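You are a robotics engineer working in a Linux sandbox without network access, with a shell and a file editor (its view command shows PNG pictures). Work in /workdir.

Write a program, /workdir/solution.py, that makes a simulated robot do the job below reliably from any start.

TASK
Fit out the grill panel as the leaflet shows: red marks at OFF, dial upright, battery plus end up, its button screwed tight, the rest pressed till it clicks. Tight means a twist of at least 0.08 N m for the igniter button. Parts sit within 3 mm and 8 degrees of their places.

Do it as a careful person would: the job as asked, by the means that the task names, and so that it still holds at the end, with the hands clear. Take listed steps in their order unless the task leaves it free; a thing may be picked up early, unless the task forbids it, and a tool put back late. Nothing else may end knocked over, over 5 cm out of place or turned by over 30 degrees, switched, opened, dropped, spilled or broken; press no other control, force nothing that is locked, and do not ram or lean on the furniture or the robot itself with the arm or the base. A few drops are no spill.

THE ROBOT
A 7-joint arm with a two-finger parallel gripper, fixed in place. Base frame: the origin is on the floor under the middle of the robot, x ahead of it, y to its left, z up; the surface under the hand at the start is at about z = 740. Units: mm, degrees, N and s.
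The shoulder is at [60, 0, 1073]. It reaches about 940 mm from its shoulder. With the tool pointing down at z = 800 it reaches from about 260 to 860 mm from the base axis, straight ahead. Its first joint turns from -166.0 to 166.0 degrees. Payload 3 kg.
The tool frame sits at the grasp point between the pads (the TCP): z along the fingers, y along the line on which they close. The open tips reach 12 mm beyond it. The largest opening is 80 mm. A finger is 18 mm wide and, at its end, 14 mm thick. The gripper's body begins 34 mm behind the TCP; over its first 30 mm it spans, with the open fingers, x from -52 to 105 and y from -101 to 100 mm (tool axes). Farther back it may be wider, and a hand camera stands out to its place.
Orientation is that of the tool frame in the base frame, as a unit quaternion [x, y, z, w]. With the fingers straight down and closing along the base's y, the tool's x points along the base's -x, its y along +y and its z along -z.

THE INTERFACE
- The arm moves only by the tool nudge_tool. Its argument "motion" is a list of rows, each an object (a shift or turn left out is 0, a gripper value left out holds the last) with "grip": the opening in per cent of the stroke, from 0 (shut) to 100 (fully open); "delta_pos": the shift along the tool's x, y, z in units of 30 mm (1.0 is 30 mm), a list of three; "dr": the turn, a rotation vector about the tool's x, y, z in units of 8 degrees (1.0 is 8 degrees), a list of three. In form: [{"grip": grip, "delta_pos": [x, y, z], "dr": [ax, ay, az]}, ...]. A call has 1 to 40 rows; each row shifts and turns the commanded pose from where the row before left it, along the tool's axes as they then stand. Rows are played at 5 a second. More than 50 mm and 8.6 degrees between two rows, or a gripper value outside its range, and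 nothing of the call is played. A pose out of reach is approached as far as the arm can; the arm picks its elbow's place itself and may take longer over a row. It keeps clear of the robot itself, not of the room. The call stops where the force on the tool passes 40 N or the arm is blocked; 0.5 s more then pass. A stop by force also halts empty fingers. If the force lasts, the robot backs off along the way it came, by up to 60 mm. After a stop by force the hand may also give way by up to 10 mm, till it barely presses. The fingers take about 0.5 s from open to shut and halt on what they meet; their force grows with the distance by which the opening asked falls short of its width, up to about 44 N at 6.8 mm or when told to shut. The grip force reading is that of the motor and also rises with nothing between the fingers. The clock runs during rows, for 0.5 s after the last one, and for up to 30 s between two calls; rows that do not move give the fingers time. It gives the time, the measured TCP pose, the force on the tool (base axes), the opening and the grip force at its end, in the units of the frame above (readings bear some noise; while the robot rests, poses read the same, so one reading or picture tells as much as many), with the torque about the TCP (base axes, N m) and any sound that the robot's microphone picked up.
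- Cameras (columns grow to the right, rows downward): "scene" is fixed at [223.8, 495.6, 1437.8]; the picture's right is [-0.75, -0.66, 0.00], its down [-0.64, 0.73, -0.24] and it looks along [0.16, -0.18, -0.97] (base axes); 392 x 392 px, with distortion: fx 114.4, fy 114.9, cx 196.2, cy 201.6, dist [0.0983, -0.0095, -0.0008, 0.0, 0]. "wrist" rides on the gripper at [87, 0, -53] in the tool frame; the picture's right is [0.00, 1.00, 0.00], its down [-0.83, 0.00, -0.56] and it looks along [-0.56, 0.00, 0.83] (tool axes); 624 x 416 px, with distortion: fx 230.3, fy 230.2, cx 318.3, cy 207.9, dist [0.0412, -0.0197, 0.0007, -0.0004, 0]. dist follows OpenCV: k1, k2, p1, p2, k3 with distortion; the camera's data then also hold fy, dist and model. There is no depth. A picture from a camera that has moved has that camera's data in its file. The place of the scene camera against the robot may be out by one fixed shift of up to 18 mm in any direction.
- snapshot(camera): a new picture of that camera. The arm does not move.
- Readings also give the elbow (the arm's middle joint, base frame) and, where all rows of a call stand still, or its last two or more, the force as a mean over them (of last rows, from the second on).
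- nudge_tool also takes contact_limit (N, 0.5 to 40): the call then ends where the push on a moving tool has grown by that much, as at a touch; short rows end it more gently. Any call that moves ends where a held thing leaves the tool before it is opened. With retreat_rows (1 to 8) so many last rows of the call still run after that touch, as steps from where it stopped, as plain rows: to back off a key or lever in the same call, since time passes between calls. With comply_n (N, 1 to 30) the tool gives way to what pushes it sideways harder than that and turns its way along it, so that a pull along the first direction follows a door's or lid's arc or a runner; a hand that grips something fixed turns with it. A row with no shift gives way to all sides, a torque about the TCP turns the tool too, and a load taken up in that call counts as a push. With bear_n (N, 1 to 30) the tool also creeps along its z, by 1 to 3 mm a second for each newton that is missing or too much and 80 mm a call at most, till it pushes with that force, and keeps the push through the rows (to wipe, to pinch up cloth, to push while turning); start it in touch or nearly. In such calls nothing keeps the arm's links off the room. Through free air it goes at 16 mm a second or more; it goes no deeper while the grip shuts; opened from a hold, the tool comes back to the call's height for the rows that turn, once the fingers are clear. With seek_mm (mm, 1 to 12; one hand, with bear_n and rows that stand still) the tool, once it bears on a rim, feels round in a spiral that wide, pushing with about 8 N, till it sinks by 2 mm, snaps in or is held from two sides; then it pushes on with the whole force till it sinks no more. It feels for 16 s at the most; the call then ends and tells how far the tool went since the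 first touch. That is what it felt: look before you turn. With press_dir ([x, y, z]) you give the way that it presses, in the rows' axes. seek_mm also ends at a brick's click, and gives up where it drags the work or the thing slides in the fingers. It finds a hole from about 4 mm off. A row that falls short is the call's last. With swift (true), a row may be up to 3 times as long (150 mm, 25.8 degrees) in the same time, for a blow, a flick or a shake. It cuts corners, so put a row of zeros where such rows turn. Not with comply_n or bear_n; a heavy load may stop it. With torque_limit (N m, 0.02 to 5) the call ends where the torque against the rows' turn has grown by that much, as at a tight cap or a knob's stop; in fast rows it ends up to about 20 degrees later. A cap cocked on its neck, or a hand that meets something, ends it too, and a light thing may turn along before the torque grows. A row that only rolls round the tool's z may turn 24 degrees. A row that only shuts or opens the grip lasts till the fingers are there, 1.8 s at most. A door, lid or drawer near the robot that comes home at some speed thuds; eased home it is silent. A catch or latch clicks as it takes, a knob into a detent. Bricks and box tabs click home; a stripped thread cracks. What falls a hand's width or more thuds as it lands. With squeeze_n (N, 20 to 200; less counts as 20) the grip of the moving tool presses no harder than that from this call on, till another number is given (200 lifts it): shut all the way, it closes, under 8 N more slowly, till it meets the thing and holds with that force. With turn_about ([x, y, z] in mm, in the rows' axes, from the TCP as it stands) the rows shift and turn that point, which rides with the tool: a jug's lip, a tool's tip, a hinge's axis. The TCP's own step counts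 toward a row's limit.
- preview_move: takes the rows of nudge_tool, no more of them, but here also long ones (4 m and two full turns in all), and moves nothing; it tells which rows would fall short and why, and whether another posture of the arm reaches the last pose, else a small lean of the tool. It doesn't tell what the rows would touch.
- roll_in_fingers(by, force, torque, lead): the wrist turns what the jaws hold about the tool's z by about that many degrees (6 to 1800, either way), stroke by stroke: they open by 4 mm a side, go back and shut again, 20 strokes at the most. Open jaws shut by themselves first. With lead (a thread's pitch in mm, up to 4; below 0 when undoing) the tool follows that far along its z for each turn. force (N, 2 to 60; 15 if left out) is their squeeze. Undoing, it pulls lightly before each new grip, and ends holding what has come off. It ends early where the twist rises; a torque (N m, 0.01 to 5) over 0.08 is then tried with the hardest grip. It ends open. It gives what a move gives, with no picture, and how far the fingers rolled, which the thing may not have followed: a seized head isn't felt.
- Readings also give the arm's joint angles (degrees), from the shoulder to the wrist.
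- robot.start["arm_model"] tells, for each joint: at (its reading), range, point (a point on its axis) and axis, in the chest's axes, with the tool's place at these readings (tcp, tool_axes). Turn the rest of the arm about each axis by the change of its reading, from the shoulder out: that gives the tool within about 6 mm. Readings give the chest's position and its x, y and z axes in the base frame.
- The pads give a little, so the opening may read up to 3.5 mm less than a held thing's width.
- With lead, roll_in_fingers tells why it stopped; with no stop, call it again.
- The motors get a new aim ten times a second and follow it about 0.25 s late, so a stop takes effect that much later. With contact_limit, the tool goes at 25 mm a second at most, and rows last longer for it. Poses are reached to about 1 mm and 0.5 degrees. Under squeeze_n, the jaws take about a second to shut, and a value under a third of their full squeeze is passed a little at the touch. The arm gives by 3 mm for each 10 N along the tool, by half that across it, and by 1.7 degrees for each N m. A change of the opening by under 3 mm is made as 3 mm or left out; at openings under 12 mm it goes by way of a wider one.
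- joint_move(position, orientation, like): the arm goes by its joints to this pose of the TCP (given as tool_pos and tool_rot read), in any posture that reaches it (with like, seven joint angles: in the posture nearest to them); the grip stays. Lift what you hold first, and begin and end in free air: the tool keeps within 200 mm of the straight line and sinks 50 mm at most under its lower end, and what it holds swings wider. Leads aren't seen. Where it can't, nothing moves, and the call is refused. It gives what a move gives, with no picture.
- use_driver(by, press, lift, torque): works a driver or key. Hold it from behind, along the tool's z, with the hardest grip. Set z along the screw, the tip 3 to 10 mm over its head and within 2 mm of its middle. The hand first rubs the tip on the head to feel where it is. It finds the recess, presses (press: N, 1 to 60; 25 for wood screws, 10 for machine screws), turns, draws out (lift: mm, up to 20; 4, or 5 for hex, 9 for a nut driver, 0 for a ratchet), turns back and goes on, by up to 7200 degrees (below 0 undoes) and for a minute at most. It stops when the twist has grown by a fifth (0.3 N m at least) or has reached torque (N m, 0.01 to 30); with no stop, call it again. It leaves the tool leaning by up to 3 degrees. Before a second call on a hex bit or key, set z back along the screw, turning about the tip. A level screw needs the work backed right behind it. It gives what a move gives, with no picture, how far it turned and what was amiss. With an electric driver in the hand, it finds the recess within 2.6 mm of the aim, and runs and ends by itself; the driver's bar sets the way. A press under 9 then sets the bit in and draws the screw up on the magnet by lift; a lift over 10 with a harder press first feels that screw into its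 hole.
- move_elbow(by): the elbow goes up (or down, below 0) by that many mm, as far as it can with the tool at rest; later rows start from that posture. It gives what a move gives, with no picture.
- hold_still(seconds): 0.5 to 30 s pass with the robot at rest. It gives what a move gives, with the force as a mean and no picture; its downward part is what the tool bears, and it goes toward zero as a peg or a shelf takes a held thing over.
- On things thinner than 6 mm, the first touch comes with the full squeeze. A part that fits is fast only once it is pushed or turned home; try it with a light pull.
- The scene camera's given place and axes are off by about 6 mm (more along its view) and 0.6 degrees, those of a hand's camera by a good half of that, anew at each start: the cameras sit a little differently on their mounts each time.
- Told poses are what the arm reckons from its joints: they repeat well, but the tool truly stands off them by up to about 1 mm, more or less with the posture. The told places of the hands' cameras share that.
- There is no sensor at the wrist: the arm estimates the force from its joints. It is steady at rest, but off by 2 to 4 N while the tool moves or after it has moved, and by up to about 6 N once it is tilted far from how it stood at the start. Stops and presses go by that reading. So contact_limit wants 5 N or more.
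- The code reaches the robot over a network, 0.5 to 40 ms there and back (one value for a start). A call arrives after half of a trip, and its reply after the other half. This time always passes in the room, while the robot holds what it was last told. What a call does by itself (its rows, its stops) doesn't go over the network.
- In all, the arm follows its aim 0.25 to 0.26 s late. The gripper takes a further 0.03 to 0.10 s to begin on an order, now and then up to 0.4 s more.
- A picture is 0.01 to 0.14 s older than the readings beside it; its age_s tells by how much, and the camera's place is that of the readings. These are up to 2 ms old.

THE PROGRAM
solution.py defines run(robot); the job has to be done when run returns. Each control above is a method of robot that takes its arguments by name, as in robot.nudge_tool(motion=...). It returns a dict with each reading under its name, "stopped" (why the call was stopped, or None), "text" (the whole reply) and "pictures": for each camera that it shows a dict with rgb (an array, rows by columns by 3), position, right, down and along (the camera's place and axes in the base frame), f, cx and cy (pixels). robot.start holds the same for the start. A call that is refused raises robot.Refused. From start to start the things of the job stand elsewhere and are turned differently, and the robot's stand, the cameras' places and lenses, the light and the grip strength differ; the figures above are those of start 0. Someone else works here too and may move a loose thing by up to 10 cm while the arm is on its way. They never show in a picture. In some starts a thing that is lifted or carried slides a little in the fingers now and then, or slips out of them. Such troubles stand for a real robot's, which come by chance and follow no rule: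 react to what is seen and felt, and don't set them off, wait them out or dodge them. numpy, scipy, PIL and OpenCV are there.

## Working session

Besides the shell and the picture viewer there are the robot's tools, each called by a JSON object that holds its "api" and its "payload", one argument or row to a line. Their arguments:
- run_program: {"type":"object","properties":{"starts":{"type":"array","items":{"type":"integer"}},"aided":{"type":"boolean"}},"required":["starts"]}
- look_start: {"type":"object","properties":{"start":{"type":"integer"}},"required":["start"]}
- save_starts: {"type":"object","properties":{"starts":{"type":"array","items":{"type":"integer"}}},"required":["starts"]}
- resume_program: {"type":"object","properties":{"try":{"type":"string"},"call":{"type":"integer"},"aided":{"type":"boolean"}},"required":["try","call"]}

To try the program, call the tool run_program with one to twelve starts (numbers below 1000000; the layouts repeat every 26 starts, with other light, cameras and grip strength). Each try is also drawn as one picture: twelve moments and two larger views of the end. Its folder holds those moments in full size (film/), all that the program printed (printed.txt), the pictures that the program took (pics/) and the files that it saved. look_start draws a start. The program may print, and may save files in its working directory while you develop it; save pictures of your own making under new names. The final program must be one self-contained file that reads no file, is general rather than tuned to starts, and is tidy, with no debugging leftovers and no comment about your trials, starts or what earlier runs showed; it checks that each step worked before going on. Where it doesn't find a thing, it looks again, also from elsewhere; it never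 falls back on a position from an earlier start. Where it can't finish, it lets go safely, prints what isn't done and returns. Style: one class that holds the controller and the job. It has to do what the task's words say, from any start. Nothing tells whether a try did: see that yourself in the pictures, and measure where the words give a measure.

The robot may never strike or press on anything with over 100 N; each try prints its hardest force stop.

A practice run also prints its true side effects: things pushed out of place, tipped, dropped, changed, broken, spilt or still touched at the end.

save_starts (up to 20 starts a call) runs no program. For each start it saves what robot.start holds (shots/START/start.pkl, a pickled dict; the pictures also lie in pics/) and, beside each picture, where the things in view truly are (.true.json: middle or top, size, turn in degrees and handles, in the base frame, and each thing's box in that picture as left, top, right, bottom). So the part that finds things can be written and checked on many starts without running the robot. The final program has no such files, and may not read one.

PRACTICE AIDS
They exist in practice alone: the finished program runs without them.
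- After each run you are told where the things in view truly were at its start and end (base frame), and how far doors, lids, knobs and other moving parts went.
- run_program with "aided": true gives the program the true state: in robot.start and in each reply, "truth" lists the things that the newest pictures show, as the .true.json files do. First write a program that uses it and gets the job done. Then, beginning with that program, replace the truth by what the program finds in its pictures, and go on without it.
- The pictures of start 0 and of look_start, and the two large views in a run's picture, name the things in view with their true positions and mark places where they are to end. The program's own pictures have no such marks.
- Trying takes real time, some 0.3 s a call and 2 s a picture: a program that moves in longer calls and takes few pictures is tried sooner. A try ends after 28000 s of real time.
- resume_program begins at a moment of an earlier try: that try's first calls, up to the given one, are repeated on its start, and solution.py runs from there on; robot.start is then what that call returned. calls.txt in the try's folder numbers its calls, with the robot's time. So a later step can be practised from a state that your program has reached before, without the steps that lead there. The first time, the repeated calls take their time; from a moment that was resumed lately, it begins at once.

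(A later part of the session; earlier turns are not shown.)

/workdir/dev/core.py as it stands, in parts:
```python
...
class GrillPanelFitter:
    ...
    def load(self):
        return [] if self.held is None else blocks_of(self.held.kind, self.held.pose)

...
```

```bash
cd /workdir && cat src/c_vision.py src/d_panel.py
```

```text
    # ------------------------------------------------------------- cameras

    def make_view(self, picture, wrist=True):
        told = np.eye(4)
        axes = np.array([picture["right"], picture["down"], picture["along"]], float).T
        told[:3, :3] = Rotation.from_matrix(axes).as_matrix()
        told[:3, 3] = picture["position"]
        lens = np.array([[picture["f"], 0, picture["cx"]],
                         [0, picture.get("fy", picture["f"]), picture["cy"]], [0, 0, 1.0]])
        return Record(rgb=np.asarray(picture["rgb"], np.float32), told=told, lens=lens, wrist=wrist,
                      dist=np.array(picture.get("dist", np.zeros(5)), float),
                      tool=self.tool, width=self.width, odds=None)

    def camera(self, view):
        return view.told @ self.mount_error if view.wrist else view.told

    @staticmethod
    def project(view, points):
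        """Pixels of points given in the camera's frame."""
        xy = points[..., :2] / np.maximum(points[..., 2:], 5.0)
        x, y = xy[..., 0], xy[..., 1]
        k1, k2, p1, p2, k3 = view.dist
        r2 = np.minimum(x * x + y * y, 3.5 if view.wrist else 7.0)
        gain = 1 + r2 * (k1 + r2 * (k2 + r2 * k3))
        u = x * gain + 2 * p1 * x * y + p2 * (r2 + 2 * x * x)
        v = y * gain + 2 * p2 * x * y + p1 * (r2 + 2 * y * y)
        return np.stack([u * view.lens[0, 0] + view.lens[0, 2], v * view.lens[1, 1] + view.lens[1, 2]], -1)

    def pixels(self, view, points):
        return self.project(view, apply(inv(self.camera(view)), points))

    def on_plane(self, view, pixels, z):
        """Where the rays through these pixels meet the level z."""
        flat = cv2.undistortPoints(np.asarray(pixels, float).reshape(-1, 1, 2), view.lens, view.dist)[:, 0]
        camera = self.camera(view)
        rays = np.c_[flat, np.ones(len(flat))] @ camera[:3, :3].T
        return camera[:3, 3] + rays * ((z - camera[2, 3]) / np.minimum(rays[:, 2:], -1e-3))

    @staticmethod
    def sample(image, pixels):
        pixels = pixels.astype(np.float32)
        return cv2.remap(image, pixels[..., 0], pixels[..., 1], cv2.INTER_LINEAR, borderMode=cv2.BORDER_REPLICATE)

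    def draw(self, view, canvas, solids, local, origin=(0, 0), scale=1, first=None):
        """Paint a body's colours; local is its pose in the camera's frame.

        With first, each solid's number (counted from there) goes into the bits above the colour.
        """
        eye = inv(local)[2, 3]
        depth = [max(s.low - eye, eye - s.high, 0) - 1e-3 * (s.low == s.high) for s in solids]
        pixels = self.project(view, apply(local, np.vstack([s.corners for s in solids])))
        pixels = np.rint(((pixels - origin + 0.5) * scale - 0.5) * 16).astype(np.int32)
        ends = np.cumsum([0] + [len(s.corners) for s in solids])
        for k in np.argsort(np.negative(depth), kind="stable"):
            solid, corners = solids[k], pixels[ends[k]:ends[k + 1]]
            number, half = 0 if first is None else (first + int(k)) * 16, len(solid.outline)
            if solid.low < solid.high:
                cv2.fillConvexPoly(canvas, cv2.convexHull(corners), number + solid.side, shift=4)
                if eye < solid.low and solid.bottom != solid.side:
                    cv2.fillConvexPoly(canvas, corners[:half], number + solid.bottom, shift=4)
            if eye > solid.high and (solid.top != solid.side or solid.low == solid.high):
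                cv2.fillConvexPoly(canvas, corners[half:], number + solid.top, shift=4)

    def fingers(self, view):
        """The fingers as bodies in the base frame, for a wrist picture."""
        if not view.wrist:
            return []
        return [(finger_shape(view.width, side), view.tool @ turn(y=90)) for side in (1, -1)]

    def render(self, view, bodies, scale=1, numbered=False):
        """Colours of the bodies, each painted over those before it."""
        height, width = view.rgb.shape[:2]
        canvas = np.zeros((height * scale, width * scale), np.int32)
        to_camera, count = inv(self.camera(view)), 1
        for solids, pose in bodies:
            self.draw(view, canvas, solids, to_camera @ pose, scale=scale, first=count if numbered else None)
            count += len(solids)
        return canvas

    # ------------------------------------------------------- fitting edges

    @staticmethod
    def outline(solid, eye, spacing):
        """Points and directions of the edges of a solid that stand out, seen from eye."""
        count = len(solid.outline)
        low, high = solid.corners[:count], solid.corners[count:]
        facing = np.einsum("ij,ij->i", solid.normals, eye[:2] - solid.outline) > 0
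        if solid.low == solid.high:
            spans = [(high, np.roll(high, -1, 0), np.full(count, eye[2] > solid.high))]
        else:
            above, below = eye[2] > solid.high, eye[2] < solid.low
            spans = [(high, np.roll(high, -1, 0), (facing != above) | facing & (solid.top != solid.side)),
                     (low, np.roll(low, -1, 0), (facing != below) | facing & (solid.bottom != solid.side)),
                     (low, high, facing != np.roll(facing, 1))]
        start = np.vstack([a[seen] for a, _, seen in spans])
        step = np.vstack([(b - a)[seen] for a, b, seen in spans])
        pieces = np.ceil(np.linalg.norm(step, axis=1) / spacing).astype(int)
        edge = np.repeat(np.arange(len(step)), pieces)
        share = (np.arange(len(edge)) - (np.cumsum(pieces) - pieces)[edge] + 0.5) / pieces[edge]
        return start[edge] + step[edge] * share[:, None], unit(step)[edge]

    def find_edges(self, view, body, behind, before, reach):
        """Match the visible edges of a body with edges in the picture, up to reach pixels away."""
        solids, pose = body
        local = inv(self.camera(view)) @ pose
        eye = inv(local)[:3, 3]
        canvas = self.render(view, behind + [body] + before, scale=2, numbered=True)
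        spacing = 2.0 * np.linalg.norm(eye - solids[0].corners.mean(0)) / view.lens[0, 0]
        found = [self.outline(solid, eye, spacing) for solid in solids]
        number = 1 + sum(len(s) for s, _ in behind) + np.repeat(np.arange(len(found)), [len(p) for p, _ in found])
        points, along = (np.vstack(column) for column in zip(*found))
        at = self.project(view, apply(local, points))
        along = unit(self.project(view, apply(local, points + 0.1 * along)) - at)
        across = np.c_[along[:, 1], -along[:, 0]]
        size = np.array(view.rgb.shape[1::-1])
        keep = np.all((at > reach + 3) & (at < size - reach - 4), 1) & (apply(local, points)[:, 2] > 30)
        points, number, at, along, across = (a[keep] for a in (points, number, at, along, across))
        left, right = (canvas[tuple(np.rint((at + side * across) * 2 + 0.5).astype(int).T[::-1])]
                       for side in (-1.1, 1.1))
        trust = EDGE_TRUST[left % 16, right % 16] * ((left // 16 == number) | (right // 16 == number))
        keep = trust > 0
        points, at, along, across, trust = (a[keep] for a in (points, at, along, across, trust))
        left, right, number = left[keep] % 16, right[keep] % 16, number[keep] - 1 - sum(len(s) for s, _ in behind)
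        if not len(points):
            return Record(points=points, at=at, across=across, weight=trust, trust=trust, solid=number)

        steps = np.arange(-reach - 1, reach + 1.01, 0.5)
        line = at[:, None] + steps[:, None] * across[:, None]
        profile = sum(self.sample(view.rgb, line + d * along[:, None]) for d in (-1, 0, 1)) / 3
        slope = profile[:, 2:] - profile[:, :-2]
        strength = np.linalg.norm(slope, axis=2)
        for a, b in set(zip(left, right)):
            if a not in SHINY and b not in SHINY:
                pair = (left == a) & (right == b)
                way = unit(self.usual_colour(view, b) - self.usual_colour(view, a))
                strength[pair] = slope[pair] @ way
        steps = steps[1:-1]
        best = 1 + np.argmax((strength * np.exp(-0.5 * (steps / reach) ** 2))[:, 1:-1], 1)
        a, b, c = (strength[np.arange(len(best)), best + d] for d in (-1, 0, 1))
        offset = steps[best] + 0.25 * np.clip((a - c) / np.minimum(a - 2 * b + c, -1e-6), -2, 2)
        contrast = b / (profile.mean((1, 2)) + 30)
        weight = trust * np.clip((contrast - 0.02) / 0.1, 0, 1) * (b >= 0.9 * np.maximum(a, c))
        return Record(points=points, at=at + offset[:, None] * across, across=across, weight=weight, trust=trust,
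                      solid=number)

    def misfit(self, view, edges, local):
        """How far, in pixels, the matched edges lie from those of the body at this pose."""
        return np.einsum("ij,ij->i", self.project(view, apply(local, edges.points)) - edges.at, edges.across)

    @staticmethod
    def robust(misfit, weight, scale):
        return weight * np.sign(misfit) * scale * np.sqrt(np.log1p((misfit / scale) ** 2))

    def fit_edges(self, views, solids, pose_of, spread, behind=(), before=None, reaches=(4, 2, 1.5)):
        """Fit pose_of(numbers) to the pictures; spread is how far each number may be from 0.

        Gives the pose and the share of the body's edges that were found in their place.
        """
        numbers, share = np.zeros(len(spread)), 0.0
        for reach in reaches:
            matched = [(view, inv(self.camera(view)), self.find_edges(
                view, (solids, pose_of(numbers)), list(behind),
                self.fingers(view) if before is None else before, reach)) for view in views]

            def misfits(x):
                pose = pose_of(x)
                return np.concatenate([self.misfit(v, e, to_camera @ pose) for v, to_camera, e in matched])

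            weight = np.concatenate([e.weight for _, _, e in matched])
            trust = np.concatenate([e.trust for _, _, e in matched])
            numbers = least_squares(lambda x: np.r_[self.robust(misfits(x), weight, reach / 3), x / spread],
                                    numbers, x_scale=spread, max_nfev=15).x
            share = (weight * (np.abs(misfits(numbers)) < 0.8)).sum() / max(trust.sum(), 10)
        return pose_of(numbers), share

    # ------------------------------------------------------------- colours

    def plan_view(self, view, image, frame, xs, ys):
        """The image as seen from above, on the plane of frame, and where it shows that plane."""
        grid = np.stack(np.broadcast_arrays(xs[None, :], ys[:, None], 0.0), -1)
        local = apply(inv(self.camera(view)) @ frame, grid)
        at = self.project(view, local)
        size = np.array(view.rgb.shape[1::-1])
        seen = (np.all((at > 0) & (at < size - 1), -1) & (local[..., 2] > 0.45 * np.linalg.norm(local, axis=-1)))
        return self.sample(image, at), seen

    @staticmethod
    def tones(rgb):
        """Log ratios of red to green and of green to blue, and log brightness."""
        log = np.log(rgb + 6.0)
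        return np.stack([log[..., 0] - log[..., 1], log[..., 1] - log[..., 2], np.log(rgb.mean(-1) + 6.0)], -1)

    def table_tone(self, view):
        """The tones of the table in this picture: the commonest brown."""
        tones = self.tones(cv2.blur(view.rgb, (3, 3))[::3, ::3].reshape(-1, 3))
        brown = tones[(np.abs(tones[:, 0] - 0.3) < 0.2) & (np.abs(tones[:, 1] - 0.25) < 0.17) & (tones[:, 2] > 3.6)]
        if len(brown) < 300:
            return np.array([0.28, 0.25, 4.7])
        middle = np.median(brown, 0)
        for _ in range(4):
            near = np.argsort(np.abs(brown - middle)[:, :2].sum(1))[:len(brown) // 2]
            middle = np.median(brown[near], 0)
        return middle

    def usual_colour(self, view, colour):
        return np.array(COLOURS[colour], float)

    # ----------------------------------------------------------- the panel

    def spot_panel(self, view):
        """The likeliest pose of the panel: a pale oblong with table all round it."""
        tones = self.tones(view.rgb) - self.table_tone(view)
        cool = np.clip((-0.22 - tones[..., 0] - tones[..., 1]) / 0.08, -1, 1)
        maps = np.dstack([np.where(tones[..., 2] > -0.8, cool, -1), -cool]).astype(np.float32)
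        maps[self.render(view, self.fingers(view)) > 0] = 0
        cell, best = 5.0, (-1.0, None)
        xs, ys = np.arange(-600, 600, cell), np.arange(200, 950, cell)
        inner, outer = (tuple(int(s / cell) // 2 * 2 + 1 for s in np.array(PANEL_SIZE[:2]) + more) for more in (0, 50))
        for bearing in np.arange(-180, 180, 2.5):
            frame = shift(*self.shoulder[:2], self.table_z + PANEL_SIZE[2]) @ turn(z=bearing)
            plan, seen = self.plan_view(view, maps, frame, xs, ys)
            inside, around = (cv2.boxFilter(plan * seen[..., None], -1, size, normalize=False,
                                            borderType=cv2.BORDER_CONSTANT) for size in (inner, outer))
            score = (inside[..., 0] / np.prod(inner) + (around - inside)[..., 1] / (np.prod(outer) - np.prod(inner))) / 2
            score[:, np.abs(xs) > 400] = -1
            row, column = np.unravel_index(np.argmax(score), score.shape)
            if score[row, column] > best[0]:
                best = (float(score[row, column]), frame @ shift(xs[column], ys[row], 0))
        return best

    def calibrate(self, views, reaches):
        """Fit the panel's place and the seat of the wrist camera to pictures from several sides."""
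        spread = np.array([4, 4, 6, 0.5, 0.5, 0.5, 30, 30, 1, 5])
        for reach in reaches:
            panel = self.panel
            matched = [(view, None, self.find_edges(view, (PANEL, panel), [], self.fingers(view), reach))
                       for view in views]
            if len(views) > 2:
                matched += [(view, body[1], self.find_edges(view, body, [], [], reach))
                            for view in views for body in self.fingers(view)]
            weight = np.concatenate([edges.weight for _, _, edges in matched])
            start = np.r_[self.mount_error[:3, 3], turn_of(self.mount_error),
                          0, 0, panel[2, 3] - self.table_z - PANEL_SIZE[2], 0]

            def poses(x):
                return twist(x[:6]), panel @ shift(x[6], x[7], x[8] - start[8]) @ turn(z=x[9])

            def misfits(x):
                error, pose = poses(x)
                return np.concatenate([self.misfit(view, edges, inv(view.told @ error) @ (pose if at is None else at))
                                       for view, at, edges in matched])

            found = least_squares(lambda x: np.r_[self.robust(misfits(x), weight, reach / 3) / 4, x / spread],
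                                  start, x_scale=spread, max_nfev=15).x
            self.mount_error, self.panel = poses(found)
        trust = sum(edges.trust.sum() for _, _, edges in matched)
        return (weight * (np.abs(misfits(found)) < 1.0)).sum() / max(trust, 100)

    def look_on_panel(self, point, distance, choices):
        """Look at a point of the panel's frame; bearings count from the way to its back."""
        back = heading(self.panel[:3, 1])
        return self.look_at(apply(self.panel, point), distance, [(back + b, steep) for b, steep in choices])

    def find_panel(self):
        """Find the panel from a safe height, then measure it and the camera's seat from near by."""
        _, hint = self.spot_panel(self.make_view(self.robot.start["pictures"]["scene"], False))
        for bearing in (heading(hint[:3, 3] - self.shoulder), 0, 45, -45, 80, -80):
            self.panel, self.furniture, self.mount_error = None, [], np.eye(4)
            self.travel(shift(*self.shoulder[:2], self.table_z + 320) @ turn(z=bearing) @ shift(420, 0, 0)
                        @ downward(0, 4))
            views = [self.look()]
            score, self.panel = self.spot_panel(views[0])
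            if score < 0.45 or self.calibrate(views, (6, 4, 2)) < 0.3:
                continue
            self.furniture = self.rough_furniture()
            for point, distance, choices in CALIBRATION_LOOKS:
                view = self.look_on_panel(point, distance, choices)
                if view is not None:
                    views.append(view)
                    share = self.calibrate(views, (10, 5, 2.5))
            if len(views) > 3 and share > 0.5:
                self.calibrate(views, (2, 1.5))
                self.table_z = self.table[2, 3]
                self.furniture = ([block(self.table @ pose, *ranges) for pose, *ranges in FURNITURE]
                                  + [block(self.panel, (-225, 225), (-60, 60), (-PANEL_SIZE[2], 0))]
                                  + [block(self.panel, (x - 4, x + 4), (-4, 4), (0, STEM_HEIGHT), True) for x in VALVES])
                return views
        raise Failure("the panel was not found")

    def rough_furniture(self):
        """Room for all that may stand round the panel, till it has been measured."""
        table = self.panel @ shift(0, 0, -PANEL_SIZE[2])
        return [block(table, (-900, 900), (-400, 500), (0, 85)),
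                block(table @ shift(0, 145, 0) @ turn(x=54), (-235, 235), (0, 345), (-200, 10)),
                block(table, (-900, 900), (370, 500), (0, 330))]
```

```bash
cd /workdir && cat src/e_parts.py src/f_grasp.py
```

```text
    # ------------------------------------------------------ the loose parts

    @property
    def table(self):
        return self.panel @ shift(0, 0, -PANEL_SIZE[2])

    def ground(self, view):
        """Masks of the pixels that would show the bare table and the bare face of the panel."""
        height, width = view.rgb.shape[:2]
        grid = np.stack(np.meshgrid(np.arange(0, width, 3) + 1, np.arange(0, height, 3) + 1), -1)
        eye = apply(inv(self.table), self.camera(view)[:3, 3])
        spots = apply(inv(self.table), self.on_plane(view, grid, self.table[2, 3]))
        low, high = np.array(WORK_AREA).T
        inside = np.all((spots[:, :2] > low) & (spots[:, :2] < high), 1)
        for pose, *ranges in FURNITURE:
            start = apply(inv(pose), eye)
            cuts = (np.array(ranges).T[:, None] - start) / (apply(inv(pose), spots) - start + 1e-9)
            inside &= cuts.min(0).max(1).clip(0) > cuts.max(0).min(1).clip(max=1)
        inside = np.kron(inside.reshape(grid.shape[:2]), np.ones((3, 3), bool))[:height, :width]
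        colours = self.render(view, [(PANEL, self.panel)] + self.fingers(view))
        colours[self.render(view, [(SHAPES[thing.kind], thing.pose) for thing in self.fitted]) > 0] = FLANK
        colours[-22:] = FINGER
        shrink = np.ones((5, 5), np.uint8)
        return [cv2.erode(mask.astype(np.uint8), shrink) > 0 for mask in (inside & (colours == 0), colours == STEEL)]

    def against_table(self, view, on_table):
        """Warmth, greenness and brightness, less those of the table near by, in sun or shade."""
        tones = self.tones(cv2.GaussianBlur(view.rgb, (0, 0), 0.6)) - self.table_tone(view)
        tones = np.dstack([tones[..., 0] + tones[..., 1], tones[..., 1] - tones[..., 0], tones[..., 2]]).astype(np.float32)
        small = cv2.blur(tones, (3, 3))[1::4, 1::4]
        brown = on_table[1::4, 1::4] & (np.abs(small[..., 0] + 0.02) < 0.3) & (np.abs(small[..., 1]) < 0.11)
        gain = np.float32([250, 250, 70])
        coded = np.clip(small * gain + 128, 0, 255).astype(np.uint8)
        coded[~brown] = 255 * (np.indices(brown.shape).sum(0) % 2)[~brown][:, None]
        size = int(np.clip(8000 / (self.camera(view)[2, 3] - self.table[2, 3]), 15, 51)) | 1
        local = (cv2.medianBlur(coded, size) - np.float32(128)) / gain
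        local *= np.clip(cv2.blur(brown.astype(np.float32), (size, size)) * 10 - 1, 0, 1)[..., None]
        return tones - cv2.resize(local, tones.shape[1::-1])

    def weigh(self, view):
        """For each pixel and colour, the log odds of that colour against the bare ground."""
        on_table, on_panel = self.ground(view)
        tones = self.against_table(view, on_table)
        chance = {colour: 0.01 + sum(share / np.prod(spread) / 15.7 * np.exp(
            -0.5 * (((tones - np.float32(mean)) / np.float32(spread)) ** 2).sum(-1)) for share, mean, spread in mixture)
            for colour, mixture in TONES.items()}
        bare = np.where(on_panel, chance[STEEL] + 0.2 * chance[METAL], chance[TABLE] + 0.3 * chance[WOOD])
        view.odds = np.zeros(tones.shape[:2] + (16,), np.float32)
        for colour in set(TONES) - {TABLE}:
            view.odds[..., colour] = np.clip(np.log(chance[colour] / (chance[TABLE] if colour == WOOD else bare)), -3, 3)
        view.odds[on_panel, WOOD] = 0
        view.odds[on_panel, METAL] = 0
        view.open, view.on_panel = on_table | on_panel, on_panel
        view.odds[~view.open] = 0

    def window(self, view, point, radius, taken):
        """The odds round a point, coarsened to about a pixel for 1.5 mm; None if it is hardly seen."""
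        at = self.pixels(view, point + np.vstack([np.zeros(3), np.eye(3)]))
        steps = at[1:] - at[0]
        camera = inv(self.camera(view))
        size = np.array(view.rgb.shape[1::-1])
        if apply(camera, point)[2] < 50 or np.any(at[0] < 4) or np.any(at[0] > size - 5):
            return None
        density = np.linalg.svd(steps)[1][0]
        coarse = max(1, int(density * 1.5 + 0.3))
        half = int(radius * density / coarse) + 1
        origin = np.rint(at[0]).astype(int) - half * coarse
        span = (2 * half + 1) * coarse
        low, high = np.maximum(origin, 0), np.minimum(origin + span, size)
        source = np.s_[low[1]:high[1], low[0]:high[0]]
        odds = np.zeros((span, span, 16), np.float32)
        part = odds[low[1] - origin[1]:high[1] - origin[1], low[0] - origin[0]:high[0] - origin[0]]
        part[...] = np.where(taken[source][..., None], np.minimum(view.odds[source], 0) * 0.3, view.odds[source])
        part[..., 15] = view.open[source]
        odds = odds.reshape(2 * half + 1, coarse, 2 * half + 1, coarse, 16).mean((1, 3))
        seen = odds[half * 2 // 3:half * 4 // 3, half * 2 // 3:half * 4 // 3, 15].mean()
        return Record(view=view, camera=camera, odds=odds, origin=origin, scale=1 / coarse, half=half,
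                      steps=steps / coarse, worth=seen * min(density, 1.2)) if seen > 0.15 else None

    def stencil(self, window, kind, pose):
        canvas = np.zeros(window.odds.shape[:2], np.uint8)
        self.draw(window.view, canvas, SHAPES[kind], window.camera @ pose, window.origin, window.scale)
        if pose[2, 2] < -0.9:
            canvas[canvas == METAL] = STEEL
        return canvas

    def evidence(self, windows, kind, pose):
        """The log odds that the thing is there, and over how many open pixels they are summed."""
        total = area = 0.0
        for window in windows:
            canvas = self.stencil(window, kind, pose)
            rows, columns = np.nonzero(canvas)
            total += window.odds[rows, columns, canvas[rows, columns]].sum()
            area += window.odds[rows, columns, 15].sum()
        return total, area

    def best_shift(self, windows, kind, pose, shifts):
        """The best of these level shifts of a pose, and its log odds."""
        total = np.zeros(len(shifts), np.float32)
        for window in windows:
            canvas = self.stencil(window, kind, pose)
            x, y, width, height = cv2.boundingRect(canvas)
            if width == 0:
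                continue
            patch = canvas[y:y + height, x:x + width]
            scores = sum(cv2.matchTemplate(window.planes[colour], (patch == colour).astype(np.float32), cv2.TM_CCORR)
                         for colour in np.flatnonzero(np.bincount(patch.ravel())[1:]) + 1)
            total += self.sample(scores, (shifts @ window.steps[:2] + [x, y])[None])[0]
        best = int(np.argmax(total))
        return float(total[best]), shift(*shifts[best], 0) @ pose

    def polish(self, windows, thing):
        """Climb to the best place, turn and spin of a resting thing."""
        moves = [lambda by, pose: shift(by, 0, 0) @ pose, lambda by, pose: shift(0, by, 0) @ pose,
                 lambda by, pose: self.turned_about_middle(thing.kind, pose, 4 * by)]
        if thing.rolls:
            moves.append(lambda by, pose: pose @ turn(z=8 * by))
        thing.score, thing.area = self.evidence(windows, thing.kind, thing.pose)
        for step in (2.0, 2.0, 1.0, 1.0, 0.5):
            for move in moves:
                for by in (step, -step):
                    pose = move(by, thing.pose)
                    score, area = self.evidence(windows, thing.kind, pose)
                    if score > thing.score:
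                        thing.score, thing.area, thing.pose = score, area, pose
                        break
        return thing

    @staticmethod
    def turned_about_middle(kind, pose, by):
        middle = apply(pose, [0, 0, HEIGHTS[kind] / 2])
        return shift(middle) @ turn(z=by) @ shift(-middle) @ pose

    def identify(self, views, taken, spot, kinds):
        """The thing and pose that best explain the pictures near a spot on the table or the panel."""
        radius, play = (125, 30) if kinds == ["block"] else (62, 24)
        windows = [self.window(view, spot + [0, 0, 18], radius, mask) for view, mask in zip(views, taken)]
        windows = sorted(filter(None, windows), key=lambda window: -window.worth)[:3]
        if not windows:
            return None
        for window in windows:
            window.planes = np.ascontiguousarray(window.odds.transpose(2, 0, 1))
        shifts = np.stack(np.meshgrid(*[np.arange(-play, play + 1, 1.5)] * 2), -1).reshape(-1, 2)
        guesses = []
        for kind in kinds:
            for tilt, spins, period in RESTS[kind]:
                lifts = (0, BATTERY_FOOT) if (kind, tilt) == ("battery", 0) else (0,)
                rests = [shift(0, 0, lift) @ resting(kind, tilt, spin) for spin in spins for lift in lifts]
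                step = 10 if kind == "block" else 30 if len(spins) > 1 else 20
                tries = [self.best_shift(windows[:2], kind, shift(spot) @ turn(z=yaw) @ rest, shifts)
                         for yaw in np.arange(0, period, step) for rest in rests]
                for score, pose in sorted(tries, key=lambda t: -t[0])[:2]:
                    guesses.append(Record(kind=kind, pose=pose, tilt=tilt, rolls=len(spins) > 1, score=score))
        best = sorted(guesses, key=self.merit)[-7:]
        return max((self.polish(windows, guess) for guess in best), key=self.merit)

    @staticmethod
    def merit(guess):
        """Ways of lying that are seldom met need clearly better evidence."""
        return guess.score * (1.0 if guess.tilt in (0, 54, 81, 83) else 0.94)

    def claim(self, view, thing):
        """The pixels that a thing explains."""
        mask = (self.render(view, [(SHAPES[thing.kind], thing.pose)]) > 0).astype(np.uint8)
        mask = cv2.dilate(mask, np.ones((3, 3), np.uint8)) > 0
        if thing.kind == "block":
            mask &= view.odds[..., [BLUE, WHITE, RED, BLACK]].max(-1) < 0.3
        return mask

    def clues(self, view, taken, colours):
        """Spots where the picture shows something that is not explained yet, with their areas."""
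        mask = ((view.odds[..., colours].max(-1) > 1.2) & ~taken).astype(np.uint8)
        mask = cv2.morphologyEx(cv2.morphologyEx(mask, cv2.MORPH_CLOSE, np.ones((3, 3))), cv2.MORPH_OPEN, np.ones((3, 3)))
        count, labels, stats, _ = cv2.connectedComponentsWithStats(mask)
        depth = cv2.distanceTransform(cv2.copyMakeBorder(mask, 1, 1, 1, 1, cv2.BORDER_CONSTANT), cv2.DIST_L2, 3)[1:-1, 1:-1]
        found = []
        for label in range(1, count):
            rows, columns = np.nonzero(labels == label)
            inner = depth[rows, columns] > 0.6 * depth[rows, columns].max()
            rows, columns = rows[inner], columns[inner]
            k = np.argmin((rows - rows.mean()) ** 2 + (columns - columns.mean()) ** 2)
            level = (self.panel if view.on_panel[rows[k], columns[k]] else self.table)[2, 3]
            spot, *beside = self.on_plane(view, [columns[k], rows[k]] + np.eye(3, 2, -1), level + 20)
            area = np.linalg.norm(np.cross(*(beside - spot)))
            if area < 14 and stats[label, cv2.CC_STAT_AREA] * area > 110 and depth[rows[k], columns[k]] ** 2 * area > 12:
                found.append((stats[label, cv2.CC_STAT_AREA] * np.sqrt(area), np.r_[spot[:2], level]))
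        return found

    def explain(self, views, centre=None, radius=np.inf):
        """Add to the known things those that these pictures show besides."""
        for view in views:
            if view.odds is None:
                self.weigh(view)
        taken = [np.any([np.zeros_like(view.open)] + [self.claim(view, thing) for thing in self.things], 0)
                 for view in views]
        added = []
        for kinds, colours in ((["block"], [WOOD]), (list(SHAPES)[:-1], [BLACK, RIBS, RED, BLUE, WHITE])):
            tried = []
            for _ in range(24):
                clues = [clue for view, mask in zip(views, taken) for clue in self.clues(view, mask, colours)
                         if all(np.linalg.norm(clue[1] - spot) > 12 for spot in tried)
                         and (centre is None or np.linalg.norm((clue[1] - centre)[:2]) < radius)]
                if not clues or kinds == ["block"] and (len(tried) > 2 or self.known("block")):
                    break
                tried.append(max(clues, key=lambda clue: clue[0])[1])
                thing = self.identify(views, taken, tried[-1], kinds)
                if thing is not None and np.linalg.norm((middle_of(thing) - tried[-1])[:2]) > 15:
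                    again = self.identify(views, taken, np.r_[middle_of(thing)[:2], tried[-1][2]], kinds)
                    thing = max(filter(None, (thing, again)), key=self.merit)
                if thing is not None and self.is_credible(thing):
                    self.things.append(thing)
                    added.append(thing)
                    taken = [mask | self.claim(view, thing) for view, mask in zip(views, taken)]
        return added

    def is_credible(self, thing):
        """Whether the evidence is good, and the thing would not stand inside another."""
        others = [b for other in self.things if {other.kind, thing.kind} != {"block", "battery"}
                  for b in blocks_of(other.kind, other.pose)]
        others.append(block(self.panel, (-225, 225), (-60, 60), (-PANEL_SIZE[2], 0)))
        return (thing.score > (600 if thing.kind == "block" else 60) and thing.score > 0.6 * thing.area
                and clearances(blocks_of(thing.kind, thing.pose), others).min() > -5)

    def known(self, kind):
        return sorted((thing for thing in self.things if thing.kind == kind), key=lambda thing: -thing.score)

    def survey(self):
        """Look over the whole table from above and note where everything lies."""
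        self.open_to(0)
        steep = [(180, 90), (160, 90), (-160, 90), (135, 90), (-135, 90), (0, 80), (0, 70), (0, 60)]
        looks = [((370, 20), 350, steep), ((300, -170), 350, [(0, 80), (0, 68)] + steep), ((0, -100), 350, steep),
                 ((-300, -170), 350, [(0, 80), (0, 68)] + steep), ((-370, 20), 350, steep)]
        views = [self.look_on_panel((*spot, -PANEL_SIZE[2]), distance, choices) for spot, distance, choices in looks]
        self.things = []
        self.explain([view for view in views if view is not None])

    def inspect(self, spot):
        """Look at a spot from two sides, and work out afresh what lies there."""
        outward = heading(spot - self.shoulder)
        ways = [(0, 80), (0, 68), (30, 72), (-30, 72), (70, 62), (-70, 62), (110, 62), (-110, 62), (45, 55), (-45, 55),
                (180, 80), (150, 68), (-150, 68), (0, 56), (60, 80), (-60, 80), (25, 46), (-25, 46), (0, 44)]
        views = []
        for distance in (190, 190, 250, 250, 320):
            fresh = [(outward + bearing, steepness) for bearing, steepness in ways if all(
                angle((downward(outward + bearing, 56 - steepness) @ MOUNT)[:3, 2], view.told[:3, 2]) > 27 for view in views)]
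            view = self.look_at(spot, distance, fresh) if len(views) < 2 else None
            if view is not None:
                views.append(view)
        if views:
            self.things = [thing for thing in self.things if np.linalg.norm((middle_of(thing) - spot)[:2]) > 65]
            self.forget_moved(views)
            for thing in self.explain(views, spot, 190):
                self.refine(thing, views)
        return views

    def forget_moved(self, views):
        """Drop the things that these pictures should show but do not."""
        for view in views:
            if view.odds is None:
                self.weigh(view)
        for thing in list(self.things):
            windows = [self.window(view, middle_of(thing), 85 if thing.kind == "block" else 42, np.zeros_like(view.open))
                       for view in views]
            score, area = self.evidence([window for window in windows if window is not None], thing.kind, thing.pose)
            if area > 60 and score < 0.3 * area:
                self.things.remove(thing)

    def refine(self, thing, views):
        """Fit a resting thing's edges closely; gives the share of them that was found."""
        start, middle = thing.pose, middle_of(thing)
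        spread = np.array([3, 3, 0.4, 0.7, 0.7, 6, 12 if thing.rolls else 0.01])
        if not thing.tilt % 180:
            spread[3:5] = 0.2

        def pose_of(x):
            return shift(middle) @ twist(x[:6]) @ shift(-middle) @ start @ turn(z=x[6])

        shape = SHAPES[thing.kind]
        if thing.kind == "battery" and self.table_z + 10 < start[2, 3] < self.table_z + 30:
            shape = [prism(shape[0].outline, 38 - BATTERY_FOOT, shape[0].high, BLUE)] + shape[1:]
        thing.pose, share = self.fit_edges(views, shape, pose_of, spread, reaches=(4, 2.5, 1.5))
        return share

    # ------------------------------------------------------ planning grasps

    @staticmethod
    def grasp(centre, closing, approach, width):
        pose = shift(centre)
        pose[:3, :3] = np.c_[np.cross(closing, approach), closing, approach]
        return Record(pose=pose, width=width)

    @staticmethod
    def closings(widths):
        """Level lines along which the fingers can close on an upright part, with its widths."""
        step = 15 if len(widths) == 1 else 90
        return [(np.r_[polar(1, a), 0], widths[a // 90 % len(widths)]) for a in range(0, 360, step)]

    def grasps_from_above(self, thing):
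        grip = GRIPS[thing.kind]
        return [self.grasp(UP * grip.above, closing, -UP, width) for closing, width in self.closings(grip.above_widths)]

    def leaning_grasps(self, thing):
        """Grasps that close along a level line and lean about it, in the part's frame."""
        grip, up = GRIPS[thing.kind], thing.pose[2, :3]
        if thing.tilt % 180:
            level = unit(np.cross(UP, up))
            across = int(abs(level[1]) > abs(level[0])) % len(grip.side_widths)
            if len(grip.side_widths) > 1:
                level = np.eye(3)[across]
            closings, leans = [(level * sign, grip.side_widths[across]) for sign in (1, -1)], range(-56, 57, 4)
        else:
            closings, leans = self.closings(grip.side_widths), range(-49, 50, 7)
        found = []
        for closing, width in closings:
            for lean in leans:
                approach = turn(*closing * lean)[:3, :3] @ -unit(up - closing * (up @ closing))
                found.append(self.grasp(UP * grip.side - 3 * approach, closing, approach, width))
        return found

    def level_under(self, point):
        x, y, _ = apply(inv(self.panel), point)
        return self.panel[2, 3] if abs(x) < PANEL_SIZE[0] / 2 and abs(y) < PANEL_SIZE[1] / 2 else self.table_z

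    def raised(self, grasp, pose):
        """The grasp moved up so that the finger tips stay off what the part rests on."""
        tool = pose @ grasp.pose
        lowest = apply(tool, [[9, 0, 12], [-9, 0, 12]])[:, 2].min()
        lift = max(0.0, self.level_under(tool[:3, 3]) + 2.0 - lowest)
        return Record(pose=shift(pose[2, :3] * lift) @ grasp.pose, width=grasp.width)

    def access(self, tool, width, obstacles):
        """Cost, opening and posture for taking hold or letting go at a pose; None if it cannot be done."""
        back = tool @ shift(0, 0, -STANDOFF)
        for play in (11, 7, 4):
            opening = min(80, width + 2 * play)
            spare = clearances(hand_blocks(tool, opening) + hand_blocks(tool, width)[7:], obstacles) - HAND_MARGINS
            spare[7:, 0] += 8 * (spare[7:, 0] > 0)
            if spare.min() > (1.5 if play > 4 else 0):
                break
        else:
            return None
        if min(self.room(tool @ shift(0, 0, -STANDOFF * share), obstacles, opening) for share in (0.3, 0.6, 1)) < 3:
            return None
        joints = self.posture(tool)
        if joints is None or clearances(self.arm_blocks(joints), obstacles).min() < 8:
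            return None
        if any(self.solve(pose, joints) is None for pose in (back, shift(0, 0, 35) @ tool)):
            return None
        cost = self.strain(joints) + (11 - play) / 10 + 2.5 / (spare.min() + 2)
        return Record(cost=cost, opening=opening, joints=joints, tool=tool)

    def plan(self, thing, grasps, goals, enough=6):
        """The best way to take the thing and bring it to one of goals(grasp), or None."""
        obstacles = self.obstacles(without=thing)
        picks = []
        for grasp in grasps:
            grasp = self.raised(grasp, thing.pose)
            lean = angle((thing.pose @ grasp.pose)[:3, 2], -UP)
            options = goals(grasp)
            pick = self.access(thing.pose @ grasp.pose, grasp.width, obstacles) if options else None
            if pick is not None:
                picks.append((pick.cost + (lean / 50) ** 2 + (angle((options[0] @ grasp.pose)[:3, 2], -UP) / 50) ** 2,
                              grasp, options))
        plans = []
        for cost, grasp, options in sorted(picks, key=lambda pick: pick[0]):
            found = len(plans)
            for goal in options:
                final = self.raised(grasp, goal)
                x, _, z = apply(inv(final.pose), UP * GRIPS[thing.kind].side)
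                if final.pose[2, 2] > -0.999 and (abs(x) > 7.5 or z > 10.5):
                    continue
                place = self.access(goal @ final.pose, grasp.width, obstacles)
                pick = place and self.access(thing.pose @ final.pose, grasp.width, obstacles)
                if pick:
                    plans.append(Record(cost=cost + place.cost, grasp=final, pick=pick, place=place, goal=goal))
                if len(plans) > found + 5:
                    break
            enough -= len(plans) > found
            if not enough:
                break
        return min(plans, key=lambda plan: plan.cost, default=None)

    def free_spots(self, thing):
        """Places on the table with room all round, within easy reach."""
        spots = apply(self.table, [(x, y, 0) for x in range(-480, 481, 30) for y in range(-260, -119, 28)])
        reach = np.linalg.norm((spots - self.shoulder)[:, :2], axis=1)
        room = clearances([block(shift(spot), (-1, 1), (-1, 1), (2, 10)) for spot in spots],
                          self.obstacles(without=thing)[1:]).min(1)
        merit = (np.minimum(room, 120) - 0.4 * np.maximum(np.abs(reach - 500) - 60, 0)
                 - 0.04 * np.linalg.norm(spots - middle_of(thing), axis=1))
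        chosen = []
        for k in np.argsort(-merit):
            if room[k] > 45 and len(chosen) < 4 and all(np.linalg.norm(spots[k] - spot) > 70 for spot in chosen):
                chosen.append(spots[k])
        return chosen

    def laid_down(self, thing, tilt, spots):
        """Goals for a grasp: the part turned about the line of the fingers to this tilt, on these spots."""
        def goals(grasp):
            level = grasp.pose[:3, 1]
            spins = {0.0} if not tilt % 180 else {heading(level) - 90, heading(level) + 90}
            rests = [resting(thing.kind, tilt, -spin) for spin in spins]
            rest = min(rests, key=lambda rest: (rest @ grasp.pose)[2, 2])
            if angle((rest @ grasp.pose)[:3, 2], -UP) > 62:
                return []
            facing = heading(np.cross((rest @ grasp.pose)[:3, 1], UP))
            return [shift(spot) @ turn(z=heading(spot - self.shoulder) + by - facing) @ rest
                    for spot in spots for by in (0, 45, -45, 90, -90, 135, -135, 180)]
        return goals

    # --------------------------------------------------- taking and leaving

    def settle(self, target, **options):
        """Move straight to the target and take out what is left of the error."""
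        if not self.glide(target, 8.0, **options):
            return False
        distance, spin = gap(self.tool, target)
        return distance < 0.25 and spin < 0.2 or self.glide(target, **options)

    def pick(self, thing, plan):
        """Take the thing as planned, after a last look; False if it is not as it was."""
        self.open_to(plan.pick.opening)
        back = plan.pick.tool @ shift(0, 0, -STANDOFF)
        self.travel(back, self.solve(back, plan.pick.joints))
        view = self.look()
        self.forget_moved([view])
        self.explain([view], middle_of(thing), 110)
        if thing not in self.things:
            return False
        before = thing.pose
        self.refine(thing, [view])
        tool = thing.pose @ plan.grasp.pose
        if gap(before, thing.pose)[0] > 4 or self.room(tool, self.obstacles(without=thing)[1:]) < 0:
            return False
        if not self.settle(tool, contact_limit=10):
            self.move(back)
            return False
        self.open_to(0)
        self.things.remove(thing)
        if abs(self.width + 1.5 - plan.grasp.width) > 4:
            self.open_to(plan.pick.opening)
            self.move(back)
            self.things.append(thing)
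            return False
        pose = inv(self.tool) @ thing.pose
        off = apply(pose, UP * GRIPS[thing.kind].side)[1]
        self.held = Record(kind=thing.kind, pose=shift(0, -off, 0) @ pose, width=self.width)
        return True

    def measure_held(self, view):
        """Fit the held part's place between the pads; gives the share of its edges that was found."""
        held, pads = self.held.pose, shift(0, 0, 3)
        round_part = len(GRIPS[self.held.kind].above_widths) == 1

        def pose_of(x):
            return view.tool @ pads @ twist(x[:6]) @ inv(pads) @ held @ turn(z=x[6])

        spread = np.array([2.0, 0.3, 2.0, 0.4, 3.0, 0.4, 3.0 if round_part else 0.01])
        pose, share = self.fit_edges([view], SHAPES[self.held.kind], pose_of, spread, [(PANEL, self.panel)],
                                     reaches=(7, 4, 2, 1.5))
        self.held.pose = inv(view.tool) @ pose
        return share

    def let_go(self, opening):
        """Open the fingers and draw them back; gives the part as it was left."""
        thing = Record(kind=self.held.kind, pose=self.tool @ self.held.pose)
        self.open_to(opening)
        self.held = None
        self.move(self.tool @ shift(0, 0, -STANDOFF), 12)
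        return thing
```

```bash
cd /workdir && cat dev/dbg.py dev/x1.py dev/off.py dev/view.py dev/tdet.py; ls runs; cat shots/0/*scene*.true.json | head -c 3000
```

```text
import pickle as _pickle
VERBOSE=False
_look = GrillPanelFitter.look
def _saving_look(self, camera="wrist"):
    r = self.robot.snapshot(camera=camera)
    p = dict(r["pictures"][camera])
    self._n = getattr(self, "_n", 0) + 1
    p.update(tool_pos=self.reply["tool_pos"], tool_rot=self.reply["tool_rot"], grip_width=self.width, truth=r.get("truth"),
             mount=self.mount_error, panel=self.panel, table_z=self.table_z, joints=self.reply["joint angles"])
    self._truth = r.get("truth")
    _pickle.dump(p, open("v%03d.pkl" % self._n, "wb"))
    if VERBOSE: print("   [pic %d t=%.0f]" % (self._n, self.reply["time"]))
    return self.make_view(p, camera == "wrist")
GrillPanelFitter.look = _saving_look
np.set_printoptions(precision=2, suppress=True, linewidth=160)
def txt(F):
    t=F.reply['text']; keep=[l for l in t.split('\n') if not l.startswith(('time','tool_','force:','ft_t','grip_','joint','elbow','chest'))]
    return ' | '.join(keep)[:330]
def state(F,tag,seat=None):
    r=F.reply; rel=''
    if seat is not None and F.held is not None:
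        d=inv(seat)@F.tool@F.held.pose; rel=f"off {d[:3,3]} {turn_of(d)}"
    print(tag,rel,'F',np.array(r['force']),'T',np.array(r['ft_torque']),'w',r['grip_width'],txt(F))
def truth_err(F,thing):
    T=F._truth['things'] if isinstance(F._truth,dict) else F._truth
    if not T: return
    t=min(T,key=lambda t:np.linalg.norm(middle_of(thing)-t['centre']))
    print('   truth',t['name'],'err',middle_of(thing)-t['centre'],'in panel',apply(inv(F.panel),t['centre']),'yaw',round(wrap(t['yaw']-heading(F.panel[:3,0])),1),'tilt',t['tilt'])
def take(F,kind,seats):
    for _ in range(3):
        th=F.known(kind)[0]; spot=middle_of(th); F.inspect(spot)
        th=min(F.known(kind),key=lambda t:np.linalg.norm(middle_of(t)-spot)); truth_err(F,th)
        t0=time.time(); plan=F.plan(th,F.grasps_from_above(th),lambda g:seats); print(kind,'plan',plan and (plan.cost,plan.pick.opening,plan.place.opening),time.time()-t0)
        if F.pick(th,plan): break
        print('pick failed')
    state(F,'picked'); return plan
def hover(F,plan,h):
    tool=shift(0,0,h)@plan.goal@inv(F.held.pose); F.travel(tool,F.solve(tool,plan.place.joints))
    v=F.look(); b=F.held.pose; sh=F.measure_held(v); d=F.held.pose@inv(b); print('in hand',round(sh,2),d[:3,3],turn_of(d))
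    F.settle(shift(0,0,h)@plan.goal@inv(F.held.pose)); state(F,'hover',plan.goal)
import time
def run(robot):
    F=GrillPanelFitter(robot); F.find_panel(); F.survey(); print([(t.kind,t.tilt) for t in F.things])
    for kind,z,h in (('bezel',-5,35),('knob',10,20)):
        seat=F.panel@shift(VALVES[1],0,z)
        plan=take(F,kind,[seat]); hover(F,plan,h)
        F.glide(shift(0,0,-8)@seat@inv(F.held.pose),5,contact_limit=8); state(F,'touch',seat)
        for n in (8,15,25,30):
            F.call('nudge_tool',motion=[{}]*10,bear_n=n); state(F,f'bear{n}',seat)
        F.glide(shift(0,0,4)@F.tool,2,contact_limit=8); state(F,'pull',seat)
        F.glide(shift(0,0,-6)@F.tool,2,contact_limit=8); state(F,'back',seat)
        th=F.let_go(plan.place.opening); F.fitted.append(th); F.look(); truth_err(F,th)
import sys,glob,pickle,time,json; sys.path.insert(0,'/workdir/dev')
from core import *
np.set_printoptions(precision=2,suppress=True,linewidth=160)
def load(f): return pickle.load(open(f,'rb'))
def fitter(s):
    return GrillPanelFitter(Record(start=load(f'/workdir/shots/{s%26}/start.pkl')))
def vw(F,f,width=None):
    p=load(f) if isinstance(f,str) else f
    F.reply=dict(tool_pos=p['tool_pos'],tool_rot=p['tool_rot'],grip_width=p.get('grip_width',80) if width is None else width)
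    v=F.make_view(p,p['rgb'].shape[1]==624); v.truth=p.get('truth'); return v
def overlay(F,v,bodies,sc=2,crop=None):
    lab=F.render(v,bodies,scale=sc)
    im=cv2.resize(v.rgb,None,fx=sc,fy=sc,interpolation=cv2.INTER_CUBIC).clip(0,255).astype(np.uint8)
    e=np.zeros(lab.shape,bool); e[1:]|=lab[1:]!=lab[:-1]; e[:,1:]|=lab[:,1:]!=lab[:,:-1]
    im[e]=(im[e]*0.4+np.array([0,153,0])).astype(np.uint8)
    if crop is not None:
        x,y,r=[int(c*sc) for c in crop]; im=np.pad(im,((r,r),(r,r),(0,0)))[y:y+2*r,x:x+2*r]
    return im
def sheet(ims,cols,f='/tmp/a.png'):
    h=max(i.shape[0] for i in ims);w=max(i.shape[1] for i in ims)
    W=np.zeros((h*((len(ims)+cols-1)//cols),w*cols,3),np.uint8)
    for k,i in enumerate(ims): W[k//cols*h:k//cols*h+i.shape[0],k%cols*w:k%cols*w+i.shape[1]]=i
    cv2.imwrite(f,W[...,::-1])
def dataset():
    for r,m,P in load('/workdir/dev/cal.pkl'):
        F=fitter(int(r.split('start')[1])); V=[vw(F,f) for f in sorted(glob.glob('/workdir/'+r+"/v*.pkl"))][-11:]
        F.mount_error,F.panel=m,P
        T={}
        for v in V:
            for t in (v.truth['things'] if isinstance(v.truth,dict) else v.truth): T[(t['name'],tuple(t['centre']))]=t
        yield r,F,V,list(T.values())
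NAMES={'knob bezel':'bezel','burner knob':'knob','grill thermometer':'thermometer','igniter housing':'housing','igniter button':'button','igniter battery':'battery','parts block':'block','red rocker':'red rocker','blue rocker':'blue rocker'}
def true_pose(t):
    "approximate: tilted things are taken to lean about y"
    return shift(t['centre'])@turn(z=t['yaw'])@turn(y=-t['tilt'])@shift(0,0,-t['size'][2]/2)
def crop_at(F,v,bodies,c,R=45,size=240,draw=True):
    px=F.pixels(v,np.array([c],float))[0]; d=np.linalg.norm(F.camera(v)[:3,3]-c); r=R*230/d*(1+((px-[318,208])**2).sum()/230**2*0.5)
    sc=size/2/r; M=np.array([[sc,0,size/2-px[0]*sc],[0,sc,size/2-px[1]*sc]])
    im=cv2.warpAffine(v.rgb,M,(size,size),flags=cv2.INTER_CUBIC).clip(0,255); im=(255*(im/255)**0.75).astype(np.uint8)
    if draw:
        lab=np.zeros((size,size),np.int32); org=px-(size/2+0.5)/sc+0.5
        for so,po in bodies: F.draw(v,lab,so,inv(F.camera(v))@po,origin=org,scale=sc)
        e=np.zeros(lab.shape,bool); e[1:]|=lab[1:]!=lab[:-1]; e[:,1:]|=lab[:,1:]!=lab[:,:-1]
        im[e]=(im[e]*0.4+np.array([0,153,0])).astype(np.uint8)
    return im
import sys
from PIL import Image
# view.py out cols scale rot files...
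out,cols,sc,rot=sys.argv[1],int(sys.argv[2]),float(sys.argv[3]),int(sys.argv[4])
ims=[]
for f in sys.argv[5:]:
    crop=None
    if '@' in f: f,c=f.split('@'); crop=tuple(map(int,c.split(',')))
    if f.endswith('.pkl'):
        import pickle; im=Image.fromarray(pickle.load(open(f,'rb'))['rgb'])
    else: im=Image.open(f).convert('RGB')
    if crop: im=im.crop(crop)
    im=im.rotate(rot,expand=True)
    ims.append(im.resize((int(im.width*sc),int(im.height*sc)),Image.BICUBIC))
w=max(i.width for i in ims);h=max(i.height for i in ims)
W=Image.new('RGB',(w*cols,h*((len(ims)+cols-1)//cols)))
for k,i in enumerate(ims): W.paste(i,((k%cols)*w,(k//cols)*h))
W.save(out)
exec(open('/workdir/dev/off.py').read())
ims=[]
for r,F,V,T in dataset():
    if len(sys.argv)>1 and r[-2:] not in sys.argv: continue
    t0=time.time(); F.explain(V[6:]); dt=time.time()-t0
    T=[t for t in T if t['name'] in NAMES]; msg=[]; used=set(); errs=[]
    for th in F.things:
        t=min(T,key=lambda t:np.linalg.norm(middle_of(th)-t['centre'])); d=np.linalg.norm(middle_of(th)-t['centre'])
        per={'housing':90 if t['tilt']==0 else 360,'battery':1,'button':1}.get(th.kind,360)
        dy=wrap(heading(true_pose(t)[:3,1])-heading(th.pose[:3,1]),per) if not th.rolls and t['tilt']!=180 else 0
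        ok=NAMES[t['name']]==th.kind and d<6 and abs(t['tilt']-th.tilt)<0.5 and abs(dy)<15
        used.add(id(t)); errs.append(th.score/th.area)
        if not ok or th.kind=='thermometer':
            msg.append(f"{'ok' if ok else 'BAD'} {th.kind}/{th.tilt} s={th.score:.0f} m={th.score/th.area:.2f} vs {t['name']}/{t['tilt']} d={d:.1f} dy={dy:.0f}")
        if not ok: ims+=[crop_at(F,v,[(SHAPES[th.kind],th.pose)],middle_of(th),50,200) for v in sorted(V[6:],key=lambda v:np.abs(F.pixels(v,middle_of(th)[None])[0]-[318,180]).max())[:2]]
    msg+=['MISS '+t['name'] for t in T if id(t) not in used]
    print(r[-2:],f'{dt:.0f}s',len(F.things),'minm %.2f'%min(errs),msg,flush=True)
if ims: sheet(ims[:32],8)
003_start7
004_start23
005_start23
006_start23
007_start1
007_start13
007_start22
007_start5
008_start5
009_start5
010_start5
011_start5
012_start5
013_start27
013_start30
013_start32
013_start34
013_start35
013_start39
013_start41
013_start44
013_start47
013_start50
014_start32
015_start32cat: 'shots/0/*scene*.true.json': No such file or directory
```

```bash
cd /workdir && ls shots/0 shots/0/* | head -20; python3 - <<'E'
import json,glob
f=glob.glob('shots/0/pics/*scene*true*')[0]
d=json.load(open(f))
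T=d['things'] if isinstance(d,dict) else d
for t in T: print({k:v for k,v in t.items() if k not in('box',)})
E
ls runs/015_start32 runs/015_start32/*/ | head -60
```

```text
shots/0/start.pkl

shots/0:
pics
start.pkl

shots/0/pics:
000_scene.json
000_scene.png
000_scene.true.json
000_wrist.json
000_wrist.png
000_wrist.true.json
{'name': 'knob bezel', 'centre': [278.0, 439.0, 747.0], 'size': [55.0, 55.0, 15.0], 'yaw': 169.0, 'tilt': 0, 'foot_top_z': [740.0, 755.0]}
{'name': 'knob bezel', 'centre': [122.0, 592.0, 747.0], 'size': [55.0, 55.0, 15.0], 'yaw': -31.0, 'tilt': 0, 'foot_top_z': [740.0, 755.0]}
{'name': 'knob bezel', 'centre': [354.0, 743.0, 747.0], 'size': [55.0, 55.0, 15.0], 'yaw': -119.0, 'tilt': 0, 'foot_top_z': [740.0, 755.0]}
{'name': 'burner knob', 'centre': [271.0, 708.0, 754.0], 'size': [38.0, 38.0, 28.0], 'yaw': 23.0, 'tilt': 0, 'foot_top_z': [740.0, 768.0]}
{'name': 'burner knob', 'centre': [264.0, 816.0, 754.0], 'size': [38.0, 38.0, 28.0], 'yaw': -124.0, 'tilt': 0, 'foot_top_z': [740.0, 768.0]}
{'name': 'burner knob', 'centre': [99.0, 750.0, 754.0], 'size': [38.0, 38.0, 28.0], 'yaw': -159.0, 'tilt': 0, 'foot_top_z': [740.0, 768.0]}
{'name': 'grill thermometer', 'centre': [679.0, 295.0, 763.0], 'size': [50.0, 50.0, 46.0], 'yaw': -96.0, 'tilt': 0, 'foot_top_z': [740.0, 786.0]}
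{'name': 'igniter housing', 'centre': [395.0, 361.0, 754.0], 'size': [31.0, 31.0, 52.0], 'yaw': -26.0, 'tilt': 83, 'foot_top_z': [736.0, 773.0]}
{'name': 'igniter button', 'centre': [760.0, 147.0, 754.0], 'size': [28.0, 28.0, 27.0], 'yaw': -99.0, 'tilt': 0, 'foot_top_z': [740.0, 767.0]}
{'name': 'blue rocker', 'centre': [535.0, 174.0, 751.0], 'size': [24.0, 31.0, 30.0], 'yaw': -117.0, 'tilt': 81, 'foot_top_z': [737.0, 766.0]}
{'name': 'red rocker', 'centre': [589.0, 258.0, 751.0], 'size': [24.0, 31.0, 30.0], 'yaw': 47.0, 'tilt': 81, 'foot_top_z': [737.0, 766.0]}
runs/015_start32:
calls.txt
film
film.png
pics
printed.txt
solution.py
v001.pkl
v002.pkl
v003.pkl
v004.pkl
v005.pkl
v006.pkl
v007.pkl
v008.pkl
v009.pkl
v010.pkl
v011.pkl
v012.pkl
v013.pkl
v014.pkl
v015.pkl
v016.pkl
v017.pkl
v018.pkl
v019.pkl
v020.pkl
v021.pkl

runs/015_start32/film/:
00_0s.png
01_13s.png
02_26s.png
03_38s.png
04_69s.png
05_82s.png
06_88s.png
07_99s.png
08_111s.png
09_125s.png
10_139s.png
11_151s.png

runs/015_start32/pics/:
000_scene.json
000_scene.png
000_wrist.json
000_wrist.png
002_wrist.json
002_wrist.png
005_wrist.json
005_wrist.png
007_wrist.json
007_wrist.png
011_wrist.json
011_wrist.png
014_wrist.json
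014_wrist.png
016_wrist.json
016_wrist.png
```

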